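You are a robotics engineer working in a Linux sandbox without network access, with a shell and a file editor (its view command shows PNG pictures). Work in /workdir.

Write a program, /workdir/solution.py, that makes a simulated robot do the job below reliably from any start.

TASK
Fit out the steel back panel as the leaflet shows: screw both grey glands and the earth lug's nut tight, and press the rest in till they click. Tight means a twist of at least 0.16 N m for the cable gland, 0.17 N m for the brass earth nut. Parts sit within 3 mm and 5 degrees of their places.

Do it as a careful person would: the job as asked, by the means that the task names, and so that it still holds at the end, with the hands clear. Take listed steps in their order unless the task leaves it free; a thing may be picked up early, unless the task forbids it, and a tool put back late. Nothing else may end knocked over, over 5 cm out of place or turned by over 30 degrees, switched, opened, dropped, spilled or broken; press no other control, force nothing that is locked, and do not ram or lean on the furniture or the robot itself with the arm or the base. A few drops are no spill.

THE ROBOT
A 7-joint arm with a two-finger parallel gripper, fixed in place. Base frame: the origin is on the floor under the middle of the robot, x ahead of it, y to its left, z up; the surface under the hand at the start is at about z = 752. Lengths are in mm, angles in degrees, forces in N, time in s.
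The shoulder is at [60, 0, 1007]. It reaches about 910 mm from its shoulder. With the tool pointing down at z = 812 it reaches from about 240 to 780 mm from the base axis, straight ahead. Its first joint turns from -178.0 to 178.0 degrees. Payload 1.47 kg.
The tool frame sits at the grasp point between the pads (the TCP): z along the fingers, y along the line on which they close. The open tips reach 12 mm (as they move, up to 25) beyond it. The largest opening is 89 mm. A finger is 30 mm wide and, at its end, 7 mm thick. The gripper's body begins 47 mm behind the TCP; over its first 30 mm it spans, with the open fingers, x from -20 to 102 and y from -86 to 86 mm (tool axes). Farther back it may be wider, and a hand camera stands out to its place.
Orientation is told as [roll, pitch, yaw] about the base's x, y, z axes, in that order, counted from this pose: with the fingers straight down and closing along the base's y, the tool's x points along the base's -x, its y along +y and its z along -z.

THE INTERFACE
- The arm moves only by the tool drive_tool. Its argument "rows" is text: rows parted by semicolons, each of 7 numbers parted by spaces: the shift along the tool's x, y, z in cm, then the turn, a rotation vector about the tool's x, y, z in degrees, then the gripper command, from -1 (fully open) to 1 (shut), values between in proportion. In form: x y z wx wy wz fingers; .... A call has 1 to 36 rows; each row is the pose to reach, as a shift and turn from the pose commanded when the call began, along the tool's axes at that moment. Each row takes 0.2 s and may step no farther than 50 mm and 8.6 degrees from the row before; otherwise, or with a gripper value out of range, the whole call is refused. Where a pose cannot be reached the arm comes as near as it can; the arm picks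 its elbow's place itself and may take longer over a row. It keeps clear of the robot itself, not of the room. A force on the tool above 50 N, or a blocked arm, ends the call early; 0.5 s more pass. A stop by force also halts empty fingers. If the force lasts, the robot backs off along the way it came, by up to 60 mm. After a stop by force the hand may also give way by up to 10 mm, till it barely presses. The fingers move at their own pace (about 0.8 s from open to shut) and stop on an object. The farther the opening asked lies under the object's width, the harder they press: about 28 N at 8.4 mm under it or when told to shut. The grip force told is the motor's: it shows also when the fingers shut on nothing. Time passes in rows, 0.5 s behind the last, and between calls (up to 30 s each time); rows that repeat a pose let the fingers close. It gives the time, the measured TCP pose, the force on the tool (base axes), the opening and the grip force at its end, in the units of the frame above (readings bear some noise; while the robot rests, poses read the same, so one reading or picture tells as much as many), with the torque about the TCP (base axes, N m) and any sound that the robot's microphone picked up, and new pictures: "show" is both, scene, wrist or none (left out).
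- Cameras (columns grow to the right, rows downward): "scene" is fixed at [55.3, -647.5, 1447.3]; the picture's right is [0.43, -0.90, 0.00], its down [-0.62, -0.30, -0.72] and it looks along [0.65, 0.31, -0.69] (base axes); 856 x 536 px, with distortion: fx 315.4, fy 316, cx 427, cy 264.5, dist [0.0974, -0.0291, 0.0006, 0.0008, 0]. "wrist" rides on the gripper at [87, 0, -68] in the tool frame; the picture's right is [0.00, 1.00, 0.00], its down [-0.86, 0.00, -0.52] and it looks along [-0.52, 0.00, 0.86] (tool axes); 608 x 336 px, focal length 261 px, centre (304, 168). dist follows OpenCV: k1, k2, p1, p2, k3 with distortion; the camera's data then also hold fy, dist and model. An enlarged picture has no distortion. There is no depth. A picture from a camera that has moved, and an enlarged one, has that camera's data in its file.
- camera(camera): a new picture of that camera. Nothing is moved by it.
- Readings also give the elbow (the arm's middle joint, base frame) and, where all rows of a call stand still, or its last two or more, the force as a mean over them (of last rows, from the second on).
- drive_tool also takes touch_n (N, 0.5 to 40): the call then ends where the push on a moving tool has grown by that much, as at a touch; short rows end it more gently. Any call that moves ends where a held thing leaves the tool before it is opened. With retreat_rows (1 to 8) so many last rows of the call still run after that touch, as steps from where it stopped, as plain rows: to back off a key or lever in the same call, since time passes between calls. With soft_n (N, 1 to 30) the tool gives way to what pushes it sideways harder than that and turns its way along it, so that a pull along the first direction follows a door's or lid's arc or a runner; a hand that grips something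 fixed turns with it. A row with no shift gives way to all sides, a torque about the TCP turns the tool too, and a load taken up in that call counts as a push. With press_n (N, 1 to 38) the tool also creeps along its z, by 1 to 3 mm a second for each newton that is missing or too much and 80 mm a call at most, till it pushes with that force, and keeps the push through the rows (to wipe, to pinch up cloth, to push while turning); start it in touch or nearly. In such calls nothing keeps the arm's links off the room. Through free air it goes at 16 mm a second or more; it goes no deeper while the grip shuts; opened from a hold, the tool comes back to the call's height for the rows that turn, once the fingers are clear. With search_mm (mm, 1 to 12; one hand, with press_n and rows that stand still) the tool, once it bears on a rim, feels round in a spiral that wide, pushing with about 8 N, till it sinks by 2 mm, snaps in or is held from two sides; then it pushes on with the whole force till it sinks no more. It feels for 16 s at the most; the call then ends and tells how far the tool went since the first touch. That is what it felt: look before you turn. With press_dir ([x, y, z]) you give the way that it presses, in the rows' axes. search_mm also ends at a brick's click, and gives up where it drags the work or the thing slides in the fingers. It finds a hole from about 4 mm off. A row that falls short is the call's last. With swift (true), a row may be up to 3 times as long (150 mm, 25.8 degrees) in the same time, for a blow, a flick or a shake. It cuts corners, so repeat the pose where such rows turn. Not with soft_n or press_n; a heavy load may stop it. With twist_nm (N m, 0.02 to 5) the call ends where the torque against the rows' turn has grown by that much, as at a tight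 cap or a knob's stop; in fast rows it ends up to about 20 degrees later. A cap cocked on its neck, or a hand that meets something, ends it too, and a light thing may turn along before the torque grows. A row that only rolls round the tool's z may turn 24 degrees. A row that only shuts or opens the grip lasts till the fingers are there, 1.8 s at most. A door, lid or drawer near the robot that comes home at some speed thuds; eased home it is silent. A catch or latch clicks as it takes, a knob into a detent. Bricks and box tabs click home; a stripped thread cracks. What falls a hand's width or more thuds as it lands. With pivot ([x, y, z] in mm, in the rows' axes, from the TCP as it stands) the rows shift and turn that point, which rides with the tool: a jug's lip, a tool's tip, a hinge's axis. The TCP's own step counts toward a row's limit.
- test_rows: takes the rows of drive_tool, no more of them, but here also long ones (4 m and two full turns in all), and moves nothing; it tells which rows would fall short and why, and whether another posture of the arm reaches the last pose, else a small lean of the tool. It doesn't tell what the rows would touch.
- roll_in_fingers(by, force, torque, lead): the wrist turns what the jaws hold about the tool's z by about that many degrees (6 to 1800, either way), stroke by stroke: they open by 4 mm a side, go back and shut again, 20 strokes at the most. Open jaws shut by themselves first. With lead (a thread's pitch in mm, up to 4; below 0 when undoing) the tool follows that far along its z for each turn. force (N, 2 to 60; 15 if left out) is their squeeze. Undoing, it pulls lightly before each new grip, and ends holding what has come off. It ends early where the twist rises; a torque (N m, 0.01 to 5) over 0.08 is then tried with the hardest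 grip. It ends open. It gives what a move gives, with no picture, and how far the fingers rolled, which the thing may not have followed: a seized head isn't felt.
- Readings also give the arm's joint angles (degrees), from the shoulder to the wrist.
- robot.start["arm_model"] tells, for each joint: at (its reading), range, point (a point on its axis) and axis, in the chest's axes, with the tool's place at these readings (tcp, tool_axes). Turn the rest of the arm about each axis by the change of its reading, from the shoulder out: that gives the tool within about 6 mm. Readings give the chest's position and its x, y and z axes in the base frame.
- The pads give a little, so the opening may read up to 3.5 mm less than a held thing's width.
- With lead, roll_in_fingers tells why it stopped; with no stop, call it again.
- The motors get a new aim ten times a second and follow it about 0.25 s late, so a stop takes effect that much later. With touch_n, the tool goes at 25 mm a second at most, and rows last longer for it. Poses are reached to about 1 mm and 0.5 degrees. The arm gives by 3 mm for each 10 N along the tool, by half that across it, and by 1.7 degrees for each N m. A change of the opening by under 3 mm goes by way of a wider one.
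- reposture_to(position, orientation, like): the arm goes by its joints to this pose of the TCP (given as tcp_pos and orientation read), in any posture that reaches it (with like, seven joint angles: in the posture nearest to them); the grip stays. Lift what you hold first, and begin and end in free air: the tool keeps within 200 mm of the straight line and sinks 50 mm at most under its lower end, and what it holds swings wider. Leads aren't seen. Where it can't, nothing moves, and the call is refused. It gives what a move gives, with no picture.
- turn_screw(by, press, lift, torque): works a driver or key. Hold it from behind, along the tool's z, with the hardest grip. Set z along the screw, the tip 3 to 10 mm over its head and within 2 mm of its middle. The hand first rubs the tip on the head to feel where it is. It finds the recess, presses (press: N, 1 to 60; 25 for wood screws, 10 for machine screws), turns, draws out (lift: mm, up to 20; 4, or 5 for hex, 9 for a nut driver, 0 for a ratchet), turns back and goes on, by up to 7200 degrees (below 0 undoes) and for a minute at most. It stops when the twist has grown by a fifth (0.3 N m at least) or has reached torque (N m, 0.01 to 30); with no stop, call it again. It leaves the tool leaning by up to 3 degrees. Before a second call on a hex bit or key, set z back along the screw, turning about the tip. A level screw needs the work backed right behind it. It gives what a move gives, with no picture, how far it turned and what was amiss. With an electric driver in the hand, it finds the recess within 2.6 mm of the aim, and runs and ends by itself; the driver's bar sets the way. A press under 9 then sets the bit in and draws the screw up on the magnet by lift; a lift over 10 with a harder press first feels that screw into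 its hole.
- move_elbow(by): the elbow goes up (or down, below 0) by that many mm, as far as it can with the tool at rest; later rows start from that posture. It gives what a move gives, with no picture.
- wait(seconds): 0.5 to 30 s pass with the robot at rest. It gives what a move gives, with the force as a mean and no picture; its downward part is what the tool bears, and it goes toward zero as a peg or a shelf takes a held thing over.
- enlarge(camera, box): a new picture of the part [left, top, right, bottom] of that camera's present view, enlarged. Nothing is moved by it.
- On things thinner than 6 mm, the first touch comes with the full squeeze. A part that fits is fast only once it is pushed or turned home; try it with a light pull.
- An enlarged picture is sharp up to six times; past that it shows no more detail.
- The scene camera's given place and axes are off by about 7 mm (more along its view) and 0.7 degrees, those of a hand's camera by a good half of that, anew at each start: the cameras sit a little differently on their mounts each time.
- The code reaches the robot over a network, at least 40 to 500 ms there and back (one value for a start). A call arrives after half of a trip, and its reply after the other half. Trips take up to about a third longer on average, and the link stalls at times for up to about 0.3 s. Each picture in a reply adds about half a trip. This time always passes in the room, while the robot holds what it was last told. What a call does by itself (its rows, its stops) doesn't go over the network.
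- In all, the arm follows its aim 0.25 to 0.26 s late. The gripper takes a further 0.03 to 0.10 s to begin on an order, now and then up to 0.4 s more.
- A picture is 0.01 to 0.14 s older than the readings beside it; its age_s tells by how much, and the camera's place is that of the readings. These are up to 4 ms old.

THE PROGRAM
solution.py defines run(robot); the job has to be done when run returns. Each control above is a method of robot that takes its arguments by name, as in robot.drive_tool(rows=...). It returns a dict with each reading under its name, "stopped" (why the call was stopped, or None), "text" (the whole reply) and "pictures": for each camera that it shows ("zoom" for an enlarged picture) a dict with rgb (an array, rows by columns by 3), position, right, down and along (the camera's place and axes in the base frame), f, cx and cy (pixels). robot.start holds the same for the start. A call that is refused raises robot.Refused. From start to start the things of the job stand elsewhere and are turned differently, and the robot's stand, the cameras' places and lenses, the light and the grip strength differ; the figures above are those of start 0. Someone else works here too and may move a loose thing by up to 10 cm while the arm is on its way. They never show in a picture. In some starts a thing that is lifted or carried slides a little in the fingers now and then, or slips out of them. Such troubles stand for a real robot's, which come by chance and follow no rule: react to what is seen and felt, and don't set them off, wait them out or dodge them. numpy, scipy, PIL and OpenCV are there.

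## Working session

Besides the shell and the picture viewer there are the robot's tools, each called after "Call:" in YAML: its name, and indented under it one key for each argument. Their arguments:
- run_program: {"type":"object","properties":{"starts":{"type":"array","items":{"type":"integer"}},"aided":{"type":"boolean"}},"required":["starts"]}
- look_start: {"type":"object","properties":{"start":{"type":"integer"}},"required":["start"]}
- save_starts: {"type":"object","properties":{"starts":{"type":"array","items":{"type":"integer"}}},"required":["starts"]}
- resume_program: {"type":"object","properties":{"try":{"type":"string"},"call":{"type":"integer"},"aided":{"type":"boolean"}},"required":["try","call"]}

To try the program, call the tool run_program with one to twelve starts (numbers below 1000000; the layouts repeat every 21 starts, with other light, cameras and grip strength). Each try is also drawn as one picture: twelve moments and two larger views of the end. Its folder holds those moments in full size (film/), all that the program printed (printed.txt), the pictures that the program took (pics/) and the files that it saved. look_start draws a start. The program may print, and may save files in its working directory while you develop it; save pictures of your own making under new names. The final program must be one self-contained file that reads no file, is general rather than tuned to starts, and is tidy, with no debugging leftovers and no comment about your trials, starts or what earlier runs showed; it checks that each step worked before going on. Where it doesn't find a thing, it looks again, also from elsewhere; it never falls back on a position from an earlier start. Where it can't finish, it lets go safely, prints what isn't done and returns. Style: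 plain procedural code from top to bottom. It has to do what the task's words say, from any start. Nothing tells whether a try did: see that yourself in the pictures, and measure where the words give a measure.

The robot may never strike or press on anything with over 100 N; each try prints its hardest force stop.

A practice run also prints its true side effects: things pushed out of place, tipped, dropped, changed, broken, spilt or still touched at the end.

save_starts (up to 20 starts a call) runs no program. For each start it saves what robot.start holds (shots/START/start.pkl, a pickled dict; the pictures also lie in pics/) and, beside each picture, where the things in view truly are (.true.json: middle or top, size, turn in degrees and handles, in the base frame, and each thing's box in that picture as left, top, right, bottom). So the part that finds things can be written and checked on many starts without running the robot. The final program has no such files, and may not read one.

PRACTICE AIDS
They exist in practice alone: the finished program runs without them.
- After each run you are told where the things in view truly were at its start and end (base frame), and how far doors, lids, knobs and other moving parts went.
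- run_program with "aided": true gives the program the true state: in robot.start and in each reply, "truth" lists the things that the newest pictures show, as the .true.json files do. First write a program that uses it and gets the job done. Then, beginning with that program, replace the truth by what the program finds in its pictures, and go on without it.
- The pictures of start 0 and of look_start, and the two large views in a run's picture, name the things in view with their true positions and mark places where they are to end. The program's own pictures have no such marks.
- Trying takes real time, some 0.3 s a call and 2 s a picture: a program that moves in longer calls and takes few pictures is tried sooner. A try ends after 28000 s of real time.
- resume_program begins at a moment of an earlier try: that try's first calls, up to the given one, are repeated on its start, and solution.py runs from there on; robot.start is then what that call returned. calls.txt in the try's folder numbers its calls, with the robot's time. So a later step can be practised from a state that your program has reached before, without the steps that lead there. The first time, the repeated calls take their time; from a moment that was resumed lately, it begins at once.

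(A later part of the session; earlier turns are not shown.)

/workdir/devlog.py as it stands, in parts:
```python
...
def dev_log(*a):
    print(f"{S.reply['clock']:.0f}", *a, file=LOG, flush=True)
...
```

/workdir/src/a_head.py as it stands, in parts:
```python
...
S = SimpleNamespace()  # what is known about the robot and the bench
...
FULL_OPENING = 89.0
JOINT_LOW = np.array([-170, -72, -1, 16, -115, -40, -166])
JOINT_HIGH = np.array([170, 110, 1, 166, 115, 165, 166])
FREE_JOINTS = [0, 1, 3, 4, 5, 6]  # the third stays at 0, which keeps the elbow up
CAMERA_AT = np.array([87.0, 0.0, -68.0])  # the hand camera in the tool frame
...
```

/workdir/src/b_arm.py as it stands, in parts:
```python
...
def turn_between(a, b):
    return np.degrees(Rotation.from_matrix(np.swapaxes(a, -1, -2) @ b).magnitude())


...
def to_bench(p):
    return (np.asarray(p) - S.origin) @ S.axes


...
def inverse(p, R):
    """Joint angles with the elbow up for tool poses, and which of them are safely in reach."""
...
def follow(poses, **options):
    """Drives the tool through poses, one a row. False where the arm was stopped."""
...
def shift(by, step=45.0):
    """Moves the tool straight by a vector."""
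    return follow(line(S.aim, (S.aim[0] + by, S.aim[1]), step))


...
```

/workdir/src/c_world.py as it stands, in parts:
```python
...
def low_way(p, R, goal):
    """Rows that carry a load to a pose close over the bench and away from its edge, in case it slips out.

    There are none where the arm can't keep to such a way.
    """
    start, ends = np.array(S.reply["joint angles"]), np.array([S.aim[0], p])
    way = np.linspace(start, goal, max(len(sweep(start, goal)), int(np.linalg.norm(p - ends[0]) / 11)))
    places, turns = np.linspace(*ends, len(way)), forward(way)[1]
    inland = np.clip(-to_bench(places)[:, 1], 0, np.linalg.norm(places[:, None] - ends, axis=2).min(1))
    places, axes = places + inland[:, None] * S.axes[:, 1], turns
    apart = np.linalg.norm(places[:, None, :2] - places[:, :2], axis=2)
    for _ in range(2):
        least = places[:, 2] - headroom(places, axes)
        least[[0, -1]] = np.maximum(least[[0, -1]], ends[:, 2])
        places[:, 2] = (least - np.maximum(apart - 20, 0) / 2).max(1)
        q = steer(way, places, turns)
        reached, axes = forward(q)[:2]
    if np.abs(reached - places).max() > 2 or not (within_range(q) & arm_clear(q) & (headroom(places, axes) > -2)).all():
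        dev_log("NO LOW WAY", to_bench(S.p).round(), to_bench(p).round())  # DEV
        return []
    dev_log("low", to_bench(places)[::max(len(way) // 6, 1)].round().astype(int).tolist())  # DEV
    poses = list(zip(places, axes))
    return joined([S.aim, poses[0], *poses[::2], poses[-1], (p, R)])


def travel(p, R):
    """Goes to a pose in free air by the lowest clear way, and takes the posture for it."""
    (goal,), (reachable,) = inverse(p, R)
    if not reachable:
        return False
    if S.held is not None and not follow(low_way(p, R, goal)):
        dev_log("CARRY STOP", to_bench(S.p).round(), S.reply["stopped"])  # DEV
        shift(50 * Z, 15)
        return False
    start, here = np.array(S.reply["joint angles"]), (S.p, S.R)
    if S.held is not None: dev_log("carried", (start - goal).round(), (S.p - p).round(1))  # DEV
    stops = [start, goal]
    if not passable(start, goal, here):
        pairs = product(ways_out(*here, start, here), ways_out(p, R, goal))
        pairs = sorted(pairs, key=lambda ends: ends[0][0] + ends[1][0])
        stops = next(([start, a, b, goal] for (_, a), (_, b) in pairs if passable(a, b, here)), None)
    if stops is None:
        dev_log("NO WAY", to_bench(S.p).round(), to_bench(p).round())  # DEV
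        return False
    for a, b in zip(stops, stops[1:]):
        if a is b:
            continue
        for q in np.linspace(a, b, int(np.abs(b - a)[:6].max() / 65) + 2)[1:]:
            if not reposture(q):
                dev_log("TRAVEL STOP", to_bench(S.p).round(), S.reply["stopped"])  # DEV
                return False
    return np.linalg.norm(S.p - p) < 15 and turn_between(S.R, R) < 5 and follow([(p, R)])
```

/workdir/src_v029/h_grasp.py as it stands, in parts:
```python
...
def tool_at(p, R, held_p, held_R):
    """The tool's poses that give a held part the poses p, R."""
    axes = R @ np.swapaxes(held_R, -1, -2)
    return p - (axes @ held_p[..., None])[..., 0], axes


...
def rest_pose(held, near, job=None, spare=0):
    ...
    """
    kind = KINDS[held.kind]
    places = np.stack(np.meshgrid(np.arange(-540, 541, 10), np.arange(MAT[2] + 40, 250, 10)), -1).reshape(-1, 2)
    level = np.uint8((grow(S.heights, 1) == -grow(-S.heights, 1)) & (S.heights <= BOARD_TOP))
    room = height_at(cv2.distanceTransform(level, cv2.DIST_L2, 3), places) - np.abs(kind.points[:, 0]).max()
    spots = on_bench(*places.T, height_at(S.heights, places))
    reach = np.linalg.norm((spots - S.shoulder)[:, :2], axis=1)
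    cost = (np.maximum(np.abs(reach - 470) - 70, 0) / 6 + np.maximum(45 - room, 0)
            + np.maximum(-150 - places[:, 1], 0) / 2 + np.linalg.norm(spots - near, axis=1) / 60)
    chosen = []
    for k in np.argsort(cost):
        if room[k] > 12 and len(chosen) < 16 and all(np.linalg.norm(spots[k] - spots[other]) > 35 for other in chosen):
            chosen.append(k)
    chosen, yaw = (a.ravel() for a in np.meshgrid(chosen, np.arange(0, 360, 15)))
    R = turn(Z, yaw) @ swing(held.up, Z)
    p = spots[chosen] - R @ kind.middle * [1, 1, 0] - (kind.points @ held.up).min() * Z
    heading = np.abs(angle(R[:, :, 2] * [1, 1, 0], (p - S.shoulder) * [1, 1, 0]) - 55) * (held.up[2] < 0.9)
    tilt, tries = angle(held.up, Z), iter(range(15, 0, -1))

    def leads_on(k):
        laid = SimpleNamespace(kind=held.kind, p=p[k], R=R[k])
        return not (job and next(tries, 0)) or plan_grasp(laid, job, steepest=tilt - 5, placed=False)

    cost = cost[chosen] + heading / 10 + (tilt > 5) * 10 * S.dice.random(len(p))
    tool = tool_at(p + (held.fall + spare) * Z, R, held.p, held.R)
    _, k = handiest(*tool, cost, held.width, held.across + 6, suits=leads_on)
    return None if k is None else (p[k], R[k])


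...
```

```bash
cd /workdir && cat t_sweep.py | head -40; python3 - <<'E'
def sub(f,old,new,n=1):
    s=open(f).read(); assert s.count(old)==n,(f,old,s.count(old)); open(f,'w').write(s.replace(old,new))
sub('src/a_head.py','''JOINT_LOW = np.array([-170, -72, -1, 16, -115, -40, -166])
JOINT_HIGH = np.array([170, 110, 1, 166, 115, 165, 166])
''','''JOINT_LOW = np.array([-170, -72, -90, 16, -115, -40, -166])
JOINT_HIGH = np.array([170, 110, 90, 166, 115, 165, 166])
''')
sub('src/c_world.py','''    """Goes to a pose in free air by the lowest clear way, and takes the posture for it."""
    (goal,), (reachable,) = inverse(p, R)
    if not reachable:
        return False
    if S.held is not None and not follow(low_way(p, R, goal)):
        dev_log("CARRY STOP", to_bench(S.p).round(), S.reply["stopped"])  # DEV
        shift(50 * Z, 15)
        return False
    start, here = np.array(S.reply["joint angles"]), (S.p, S.R)
    if S.held is not None: dev_log("carried", (start - goal).round(), (S.p - p).round(1))  # DEV
''','''    """Goes to a pose in free air by the lowest clear way: with a load by rows, else by the joints."""
    (goal,), (reachable,) = inverse(p, R)
    if not reachable:
        return False
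    if S.held is not None:
        if not follow(low_way(p, R, goal)):
            dev_log("CARRY STOP", to_bench(S.p).round(), S.reply["stopped"])  # DEV
            shift(50 * Z, 15)
            return False
        dev_log("carried", (S.reply["joint angles"] - goal).round(), (S.p - p).round(1))  # DEV
        if np.linalg.norm(S.p - p) < 3 and turn_between(S.R, R) < 1.5:
            return True
    start, here = np.array(S.reply["joint angles"]), (S.p, S.R)
''')
sub('src/c_world.py','poses[-1], (p, R)])','poses[-1], (p, R), (p, R), (p, R)])')
sub('src/h_grasp.py','np.maximum(-150 - places[:, 1], 0) / 2','np.maximum(-40 - places[:, 1], 0) / 5')
sub('src/h_grasp.py','''    cost = cost[chosen] + heading / 10 + (tilt > 5) * 10 * S.dice.random(len(p))
    tool = tool_at(p + (held.fall + spare) * Z, R, held.p, held.R)
''','''    tool = tool_at(p + (held.fall + spare) * Z, R, held.p, held.R)
    cost = cost[chosen] + heading / 10 + turn_between(S.R, tool[1]) / 15 + (tilt > 5) * 10 * S.dice.random(len(p))
''')
E
```

```text
import sys
A=sys.argv[1:]; sys.argv=sys.argv[:1]
from t_plan import *
rng=np.random.default_rng(int(A[0])); T0=time.time(); n=0; bad=0
for k in map(int,A[1:]):
    setup(k); loose=list(S.parts)
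    for rep in range(14):
        j=[11,11,11,8,8,5,7,0,1,4,9,12,13,16][rep]; kind,u,v=JOBS[j]; K=M.KINDS[kind]
        job=N(kind=kind,p=M.on_bench(u,v,{'nut':31.2}.get(kind,30-K.seat)))
        S.parts=[N(kind=a,p=M.on_bench(b,c,30-M.KINDS[a].seat),R=S.axes,solid=True,seated=True) for a,b,c in JOBS[:j]]
        left=[a for a,_,_ in JOBS[j+1:]]
        for p in loose:
            if p.kind in left: left.remove(p.kind); S.parts.append(p)
        M.update_world()
        for _ in range(200):
            uv=np.array([rng.uniform(-560,560),rng.uniform(-200,260)])
            tilt=rng.choice([0,0,*K.rests]); R=M.turn(M.Z,rng.uniform(0,360))@M.turn(M.Y,tilt)
            if kind=='gland': R=R@M.turn(M.Z,30)
            pts=(K.points-K.middle)@R.T@S.axes; h=M.height_at(M.grow(S.heights,3),uv+pts[:,:2]); h0=M.height_at(S.heights,uv+pts[:,:2])
            if h.max()==h0.min() and h.max()<=30 and np.linalg.norm((M.on_bench(*uv)-S.shoulder)[:2])<800: break
        part=N(kind=kind,p=M.on_bench(*uv,h.max()-pts[:,2].min())-R@K.middle,R=R,solid=True,seated=False); S.parts.append(part)
        s=f"{k} {kind} {uv.round()} t{tilt} r{np.linalg.norm((part.p-S.shoulder)[:2]):.0f}:"
        for it in range(6):
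            M.update_world(part); g=M.plan_grasp(part,job)
            for sk in M.SKEWS: g=g or M.plan_grasp(part,None,sk)
            if g is None: s+=' NONE'; break
            if g.direct: s+=' direct'; break
            pose=M.rest_pose(g,part.p,job,1) or M.rest_pose(g,part.p,job,4)
            if pose is None: s+=' NOREST'; break
            part.p,part.R=pose; s+=f" ->{M.angle(g.up,M.Z):.0f}@{M.to_bench(part.p)[:2].round()}"
        n+=1
        if not s.endswith('direct') or it>1+(tilt>0)+(tilt>100): print(s,flush=True)
print(n,'cases',round(time.time()-T0))
```

```bash
cd /workdir && ls && wc -l src/*.py && cat mk.sh final.sh
```

```text
an.sh
ba0.py
cal0.npy
dev.py
devlog.py
e1.py
final.sh
handv.py
last.sh
lg.sh
lib0.py
lint.py
m2.py
memmon.sh
mk.sh
mont.py
mos.py
ortho.py
ov.py
picof.py
pics
runs
shots
sidev.py
sol_v029.py
solution.py
src
src_v019
src_v022
src_v024
src_v025
src_v028
src_v029
start0
t_all.py
t_cal.py
t_det.py
t_diff.py
t_diff2.py
t_drag.py
t_edge.py
t_fit.py
t_furn.py
t_g16.py
t_gr.py
t_leaf.py
t_list.py
t_low.py
t_lug.py
t_lug2.py
t_lug3.py
t_plan.py
t_ref.py
t_shape.py
t_sweep.py
t_up.py
tile.py
v_close.py
viz
x_err.py
x_jobs.py
x_test.py
   64 src/a_head.py
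  181 src/b_arm.py
  213 src/c_world.py
  219 src/d_camera.py
  104 src/e_parts.py
  136 src/f_survey.py
  151 src/g_look.py
  184 src/h_grasp.py
  403 src/i_act.py
  155 src/j_job.py
 1810 total
cd /workdir; cat $(ls src/[a-z]_*.py) $1 > solution.py
cd /workdir; cat $(ls src/[a-z]_*.py) | grep -v '# DEV$' > ${1:-solution.py}
```

```bash
cd /workdir && cat t_plan.py t_sweep.py t_low.py; cat devlog.py; cat an.sh lg.sh
```

```text
import numpy as np,dev,sys,time,pickle,os
from types import SimpleNamespace as N
M=dev.load(); S=M.S
NAME={'gland':'gland','grommet':'grommet','clip':'clip','grille':'grille','green':'green lamp','red':'red lamp','lug':'lug','nut':'nut','buffer':'buffer'}
JOBS=[('gland',112,-62),('gland',48,-62),('grommet',-15,-62),('grommet',-65,-62),('grommet',-115,-62),('clip',130,0),('clip',75,0),('clip',20,0),('grille',-70,52),('green lamp',40,62),('red lamp',95,62),('lug',-131,0),('nut',-155,0),('buffer',168,83),('buffer',-168,83),('buffer',168,-83),('buffer',-168,-83)]
def setup(k):
    V=dev.survey(M,k); S.ground=M.draw_ground(); S.balance=M.white_balance(V); M.place_furniture(V,[M.colours(v) for v in V])
    S.parts=[]; S.dice=np.random.default_rng(0)
    for o in (pickle.load(open(f'viz/fit{k}.pkl','rb'))[:-1] if os.path.exists(f'viz/fit{k}.pkl') else []):
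        if o['sc']>0.12: S.parts.append(N(kind=o['n'],p=o['p'],R=o['R'],solid=True,seated=False))
def run(k):
    setup(k)
    for kind,u,v in JOBS:
        K=M.KINDS[kind]; job=N(kind=kind,p=M.on_bench(u,v,30-K.seat if kind!='nut' else 31.2))
        c=[p for p in S.parts if p.kind==kind and not p.seated]
        if not c: print('no',kind); continue
        part=c[0]; s=f"{k} {kind} {M.to_bench(part.p).round()} t{M.angle(part.R[:,2],M.Z):.0f}:"; t=time.time()
        for it in range(4):
            M.update_world(part); g=next(filter(None,(M.plan_grasp(part,None if any(sk) else job,sk) for sk in M.SKEWS)),None)
            if g is None: s+=' NONE'; break
            s+=f" [lean {M.angle(g.R[:,2],-M.Z):.0f} tool {M.angle(g.pose[1][:,2],-M.Z):.0f} x{(g.p+g.R@K.middle)[0]:.0f} op{g.opening-g.width:.0f}"
            if g.direct: s+=' direct]'; break
            part.p,part.R=M.rest_pose(g,part.p,job); s+=f" ->{M.angle(g.up,M.Z):.0f} at {M.to_bench(part.p).round()}]"
        part.p,part.R,part.seated=job.p,S.axes,True
        if it or 'NONE' in s or 'tool 0' not in s or g.opening-g.across<6: print(s,f'{time.time()-t:.0f}s')
for k in sys.argv[1:]: run(int(k))
import sys
A=sys.argv[1:]; sys.argv=sys.argv[:1]
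from t_plan import *
rng=np.random.default_rng(int(A[0])); T0=time.time(); n=0; bad=0
for k in map(int,A[1:]):
    setup(k); loose=list(S.parts)
    for rep in range(14):
        j=[11,11,11,8,8,5,7,0,1,4,9,12,13,16][rep]; kind,u,v=JOBS[j]; K=M.KINDS[kind]
        job=N(kind=kind,p=M.on_bench(u,v,{'nut':31.2}.get(kind,30-K.seat)))
        S.parts=[N(kind=a,p=M.on_bench(b,c,30-M.KINDS[a].seat),R=S.axes,solid=True,seated=True) for a,b,c in JOBS[:j]]
        left=[a for a,_,_ in JOBS[j+1:]]
        for p in loose:
            if p.kind in left: left.remove(p.kind); S.parts.append(p)
        M.update_world()
        for _ in range(200):
            uv=np.array([rng.uniform(-560,560),rng.uniform(-200,260)])
            tilt=rng.choice([0,0,*K.rests]); R=M.turn(M.Z,rng.uniform(0,360))@M.turn(M.Y,tilt)
            if kind=='gland': R=R@M.turn(M.Z,30)
            pts=(K.points-K.middle)@R.T@S.axes; h=M.height_at(M.grow(S.heights,3),uv+pts[:,:2]); h0=M.height_at(S.heights,uv+pts[:,:2])
            if h.max()==h0.min() and h.max()<=30 and np.linalg.norm((M.on_bench(*uv)-S.shoulder)[:2])<800: break
        part=N(kind=kind,p=M.on_bench(*uv,h.max()-pts[:,2].min())-R@K.middle,R=R,solid=True,seated=False); S.parts.append(part)
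        s=f"{k} {kind} {uv.round()} t{tilt} r{np.linalg.norm((part.p-S.shoulder)[:2]):.0f}:"
        for it in range(6):
            M.update_world(part); g=M.plan_grasp(part,job)
            for sk in M.SKEWS: g=g or M.plan_grasp(part,None,sk)
            if g is None: s+=' NONE'; break
            if g.direct: s+=' direct'; break
            pose=M.rest_pose(g,part.p,job,1) or M.rest_pose(g,part.p,job,4)
            if pose is None: s+=' NOREST'; break
            part.p,part.R=pose; s+=f" ->{M.angle(g.up,M.Z):.0f}@{M.to_bench(part.p)[:2].round()}"
        n+=1
        if not s.endswith('direct') or it>1+(tilt>0)+(tilt>100): print(s,flush=True)
print(n,'cases',round(time.time()-T0))
import sys
ks=[int(a) for a in sys.argv[1:]]; sys.argv=sys.argv[:1]
from t_plan import *
G=dev.G; none=[]
_st=G['steer']
def st(*a):
    G['lastq']=_st(*a); G['lastp']=a[1].copy(); return G['lastq']
G['steer']=st
G['dev_log']=lambda *a: none.append(a) if a[0]=='NO LOW WAY' else None
def carry(tag,a,b):
    S.aim=a; S.p,S.R=a; q=M.inverse(*a)[0][0]; S.reply={'joint angles':q,'opening':S.held.width}
    for d in (0,10,20,35,55,80):
        if M.headroom((b[0]+d*M.Z)[None],b[1][None])[0]>0: break
    goal,ok=M.inverse(b[0]+d*M.Z,b[1]); t=time.time()
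    rows=M.low_way(b[0]+d*M.Z,b[1],goal[0])
    if not rows:
        print(tag,'NO LOW WAY',none[-1][1:]); way=G['lastq']; p,R=M.forward(way)[:2]; print('  qs',way[::6].round().astype(int).tolist(),np.abs(p-G['lastp']).max().round(1))
        print('  q',q.round(),goal[0].round(),'\n  head',M.headroom(p,R).round()[::2],'\n  arm',M.arm_clear(way)[::2]*1, '\n  uvh',M.to_bench(p)[::5].round().astype(int).tolist()); return
    P=np.array([r[0] for r in rows]); R=np.array([r[1] for r in rows]); K=M.KINDS[S.held.kind]
    load=S.held.p+K.points@S.held.R.T
    over=M.gap(P,R,load,S.exact); B=M.to_bench(P)
    if over.max()>70: print(tag,'HIGH',B[::5].round().astype(int).tolist())
    ALL.append((len(rows),over.min(),over.mean(),over.max(),M.headroom(P,R)[2:].min(),np.linalg.norm(np.diff(P,axis=0),axis=1).max(),B[:,1].min()-min(B[0,1],B[-1,1]),np.abs(np.diff(G['lastq'],axis=0))[:,:6].max()))
ALL=[]
for k in ks:
    setup(k)
    for kind,u,v in JOBS:
        K=M.KINDS[kind]; job=N(kind=kind,p=M.on_bench(u,v,30-K.seat if kind!='nut' else 31.2))
        c=[p for p in S.parts if p.kind==kind and not p.seated]
        if not c: continue
        part=c[0]
        for it in range(4):
            S.held=None; M.update_world(part); g=M.plan_grasp(part,job)
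            if g is None: break
            S.parts=[p for p in S.parts if p is not part]; M.update_world(); S.held=g
            pose=M.seat_pose(job,g,2) if g.direct else M.rest_pose(g,part.p,job)
            p,R=M.tool_at(*pose,g.p,g.R)
            carry(f'{k} {kind}',(g.pose[0]+24*M.Z,g.pose[1]),(p+(22 if g.direct else 20)*M.Z,R))
            S.parts.append(part)
            if g.direct: break
            part.p,part.R=pose
        part.p,part.R,part.seated=job.p,S.axes,True
A=np.array(ALL); np.set_printoptions(suppress=True,precision=1)
print(len(A),'rows, min/mean/max over, headroom, step, v dip, cpu'); print(A.min(0)); print(A.mean(0)); print(A.max(0))


import pickle, time, os
LOG = open("log.txt", "w")
def dev_log(*a):
    print(f"{S.reply['clock']:.0f}", *a, file=LOG, flush=True)
def dev_text():
    keep = [l[:90] for l in S.reply["text"].splitlines() if l.split(":")[0].split(" ")[0] in ("heard", "stopped", "the", "fingers", "strokes")]
    return keep
def dev_truth(point, name=None):
    T = getattr(S, "dev_truth", [])
    T = [t for t in T if np.linalg.norm(t["centre"] - point) < 30]
    if not T: return "no truth"
    t = min(T, key=lambda t: np.linalg.norm(t["centre"] - point))
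    return f"truth {t['name']} e{(point - t['centre']).round(1)} t{t['tilt']}"
_zoom = zoom
def zoom(times, pixel):
    half = np.array([WIDTH, HEIGHT]) / 2 / np.clip(times, 1, 6)
    middle = np.clip(pixel, half, [WIDTH, HEIGHT] - half)
    box = [int(round(edge)) for edge in np.r_[middle - half, middle + half]]
    r = S.robot.enlarge(camera="wrist", box=box)
    S.dev_truth = r.get("truth") or []
    return corrected(r["pictures"]["zoom"], S.mount)
def dev_overlay(view, kind, p, R, tag, size=240):
    at, ac, w, b = visible_edges(kind, p, R, view.at); c = project(view, p + R @ kind.middle)
    px = project(view, at); half = max(np.abs(px - c).max() * 1.4, 40); k = size / 2 / half
    im = cv2.warpAffine(view.rgb, np.float32([[k, 0, size / 2 - k * c[0]], [0, k, size / 2 - k * c[1]]]), (size, size), flags=cv2.INTER_CUBIC)
    if kind.colour == "black": im = (255 * (im / 255.) ** .6).astype(np.uint8)
    for q, bb in zip(px, b): cv2.circle(im, tuple(((q - c) * k * 16 + size * 8).astype(int)), 12, (255, 0, 255) if bb else (255, 160, 0), -1, cv2.LINE_AA, 4)
    cv2.putText(im, f"{S.reply['clock']:.0f} {tag}", (3, 14), 0, .45, (255, 255, 0), 1)
    S.dev_n = getattr(S, "dev_n", 0) + 1
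    cv2.imwrite(f"ov_{S.dev_n:03d}_{tag.split()[0]}.jpg", im[..., ::-1])
def dev_inspect(part, best, views):
    if best[0] == -1: return dev_log("inspect: no views", part.colour, to_bench(part.p).round())
    k = KINDS[best[3]]; m = best[1] + best[2] @ k.middle
    dev_log("inspect", part.colour, f"{part.score:.2f} ->", best[3], f"{best[0]:.2f}", to_bench(m).round(1), f"t{angle(best[2][:, 2], Z):.0f}", len(views), dev_truth(m))
    if best[0] < 0.45:
        for v in views: dev_overlay(v, k, best[1], best[2], f"insp {best[3]} {best[0]:.2f}")
def dev_hold(view, score, slid, pitch, p, R):
    k = KINDS[S.held.kind]
    dev_log("hold", f"{score:.2f}", slid.round(1), round(pitch, 1), dev_truth(p + R @ k.middle))
    dev_overlay(view, k, p, R, f"hold {score:.2f} {slid[0]:.1f} {slid[2]:.1f} {pitch:.0f}")
    pickle.dump((view.given, S.mount, S.balance, S.held, S.p, S.R, S.dev_truth), open(f"hold_{S.dev_n:03d}.pkl", "wb"))
def dev_seated(job, score, off, view, R):
    k = KINDS[job.kind]
    dev_log("seated?", job.kind, f"{score:.2f}", off.round(1), dev_truth(job.p + S.axes @ k.middle))
    dev_overlay(view, k, job.p + off, R, f"seat {score:.2f} {off[2]:.1f}")
def dev_grasp(part, g):
    dev_log("--- grasp", part.kind, None if g is None else f"direct {g.direct} lean {angle(g.R[:, 2], -Z):.0f} tool {angle(g.pose[1][:, 2], -Z):.0f} x {(g.p + g.R @ KINDS[g.kind].middle)[0]:.0f} open {g.opening:.0f} rest {angle(g.up, Z):.0f}")
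def dev_start():
    dev_log("origin", S.origin.round(2), "mount", S.mount.round(2), "yaw", round(bench_yaw(), 2))
def dev_survey():
    dev_log("SURVEY", " ".join(f"{p.colour}:{p.score:.2f}/{p.width:.0f}@{to_bench(p.p)[0]:.0f},{to_bench(p.p)[1]:.0f}" for p in S.parts if p.score > 0.2 and not p.seated))
def dev_jobs(jobs):
    return jobs
def dev_end():
    dev_log("heard", S.heard, "cpu", round(time.process_time()))

def dev_cal(views):
    keep = (S.mount, S.origin, S.axes)
    miss = calibrate(views); seen = [len(hole_pixels(corrected(v.given, S.mount), 5)) for v in views]
    dev_log("cal", round(miss, 3), seen, S.mount.round(2), S.origin.round(1))
    if miss > 0.3: pickle.dump(([v.given for v in views], keep), open(f"cal_{S.reply['clock']:.0f}.pkl", "wb"))
    S.mount, S.origin, S.axes = keep

def dev_lug(turned, scores, views, p, R, fits):
    T = [t for t in S.dev_truth if "lug" in t["name"]]
    dev_log("LUG", round(turned, 1), scores.round(2), [(t["yaw"] - bench_yaw() + 270 + 180) % 360 - 180 for t in T],
            "others", sorted({(round(float(f[2].mean()), 2), round(float(np.degrees(np.arctan2(*(f[1][:, 0] @ S.axes)[1::-1]))))) for f in fits})[::-1][:4])
    for v in views: dev_overlay(v, KINDS["lug"], p, R, f"lug {turned:.1f}")
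# anomalies of runs: sh an.sh RUN...
for r in "$@"; do echo "== $r"; grep -E "NOT DONE|LOST|NO WAY|NO LOW|CARRY|REFUSED|PUT HERE|grasp [a-z ]* None|dragged|TRAVEL|no views|eased|recentre|swung|LUG|press (22|34|14 6)|^[0-9]+ (heard|SURVEY|put)" runs/$r/log.txt | sed -e "s/SURVEY.*/SURVEY/" -e "s/ put .*/ put/" -e "s/REFUSED.*/REFUSED/" -e "s/ others.*//" -e "s/the tool went since the first touch: /went/" -e 's/  */ /g' | cut -c1-110 | tr '\n' '|'; echo; done
# usage: sh lg.sh RUN from to
awk -v a=${2:-0} -v b=${3:-99999} '$1>=a && $1<=b' runs/$1/log.txt | grep -v -E "^[0-9]+ (at grasp \[-?0\.[0-9]? +-?0\.[0-9]? +-?0\.[0-9]? ?\] None|gripped|TRAVEL STOP|last look 0.[4-9]|seated\? [a-z ]+ 0.[2-9])" | awk '{k=$2; if((k=="REFUSED"||k=="NO") && last==k) next; last=k; print}' | sed -e "s/the tool went since the first touch: /went/" -e "s/'stopped in row 5: it sank and bears again.*/sank/" -e "s/stopped: the twist at the wrist rose to the torque asked for/TORQUE/" -e "s/truth [a-z ]* e/e/" -e 's/  */ /g' | cut -c1-${4:-150}
```

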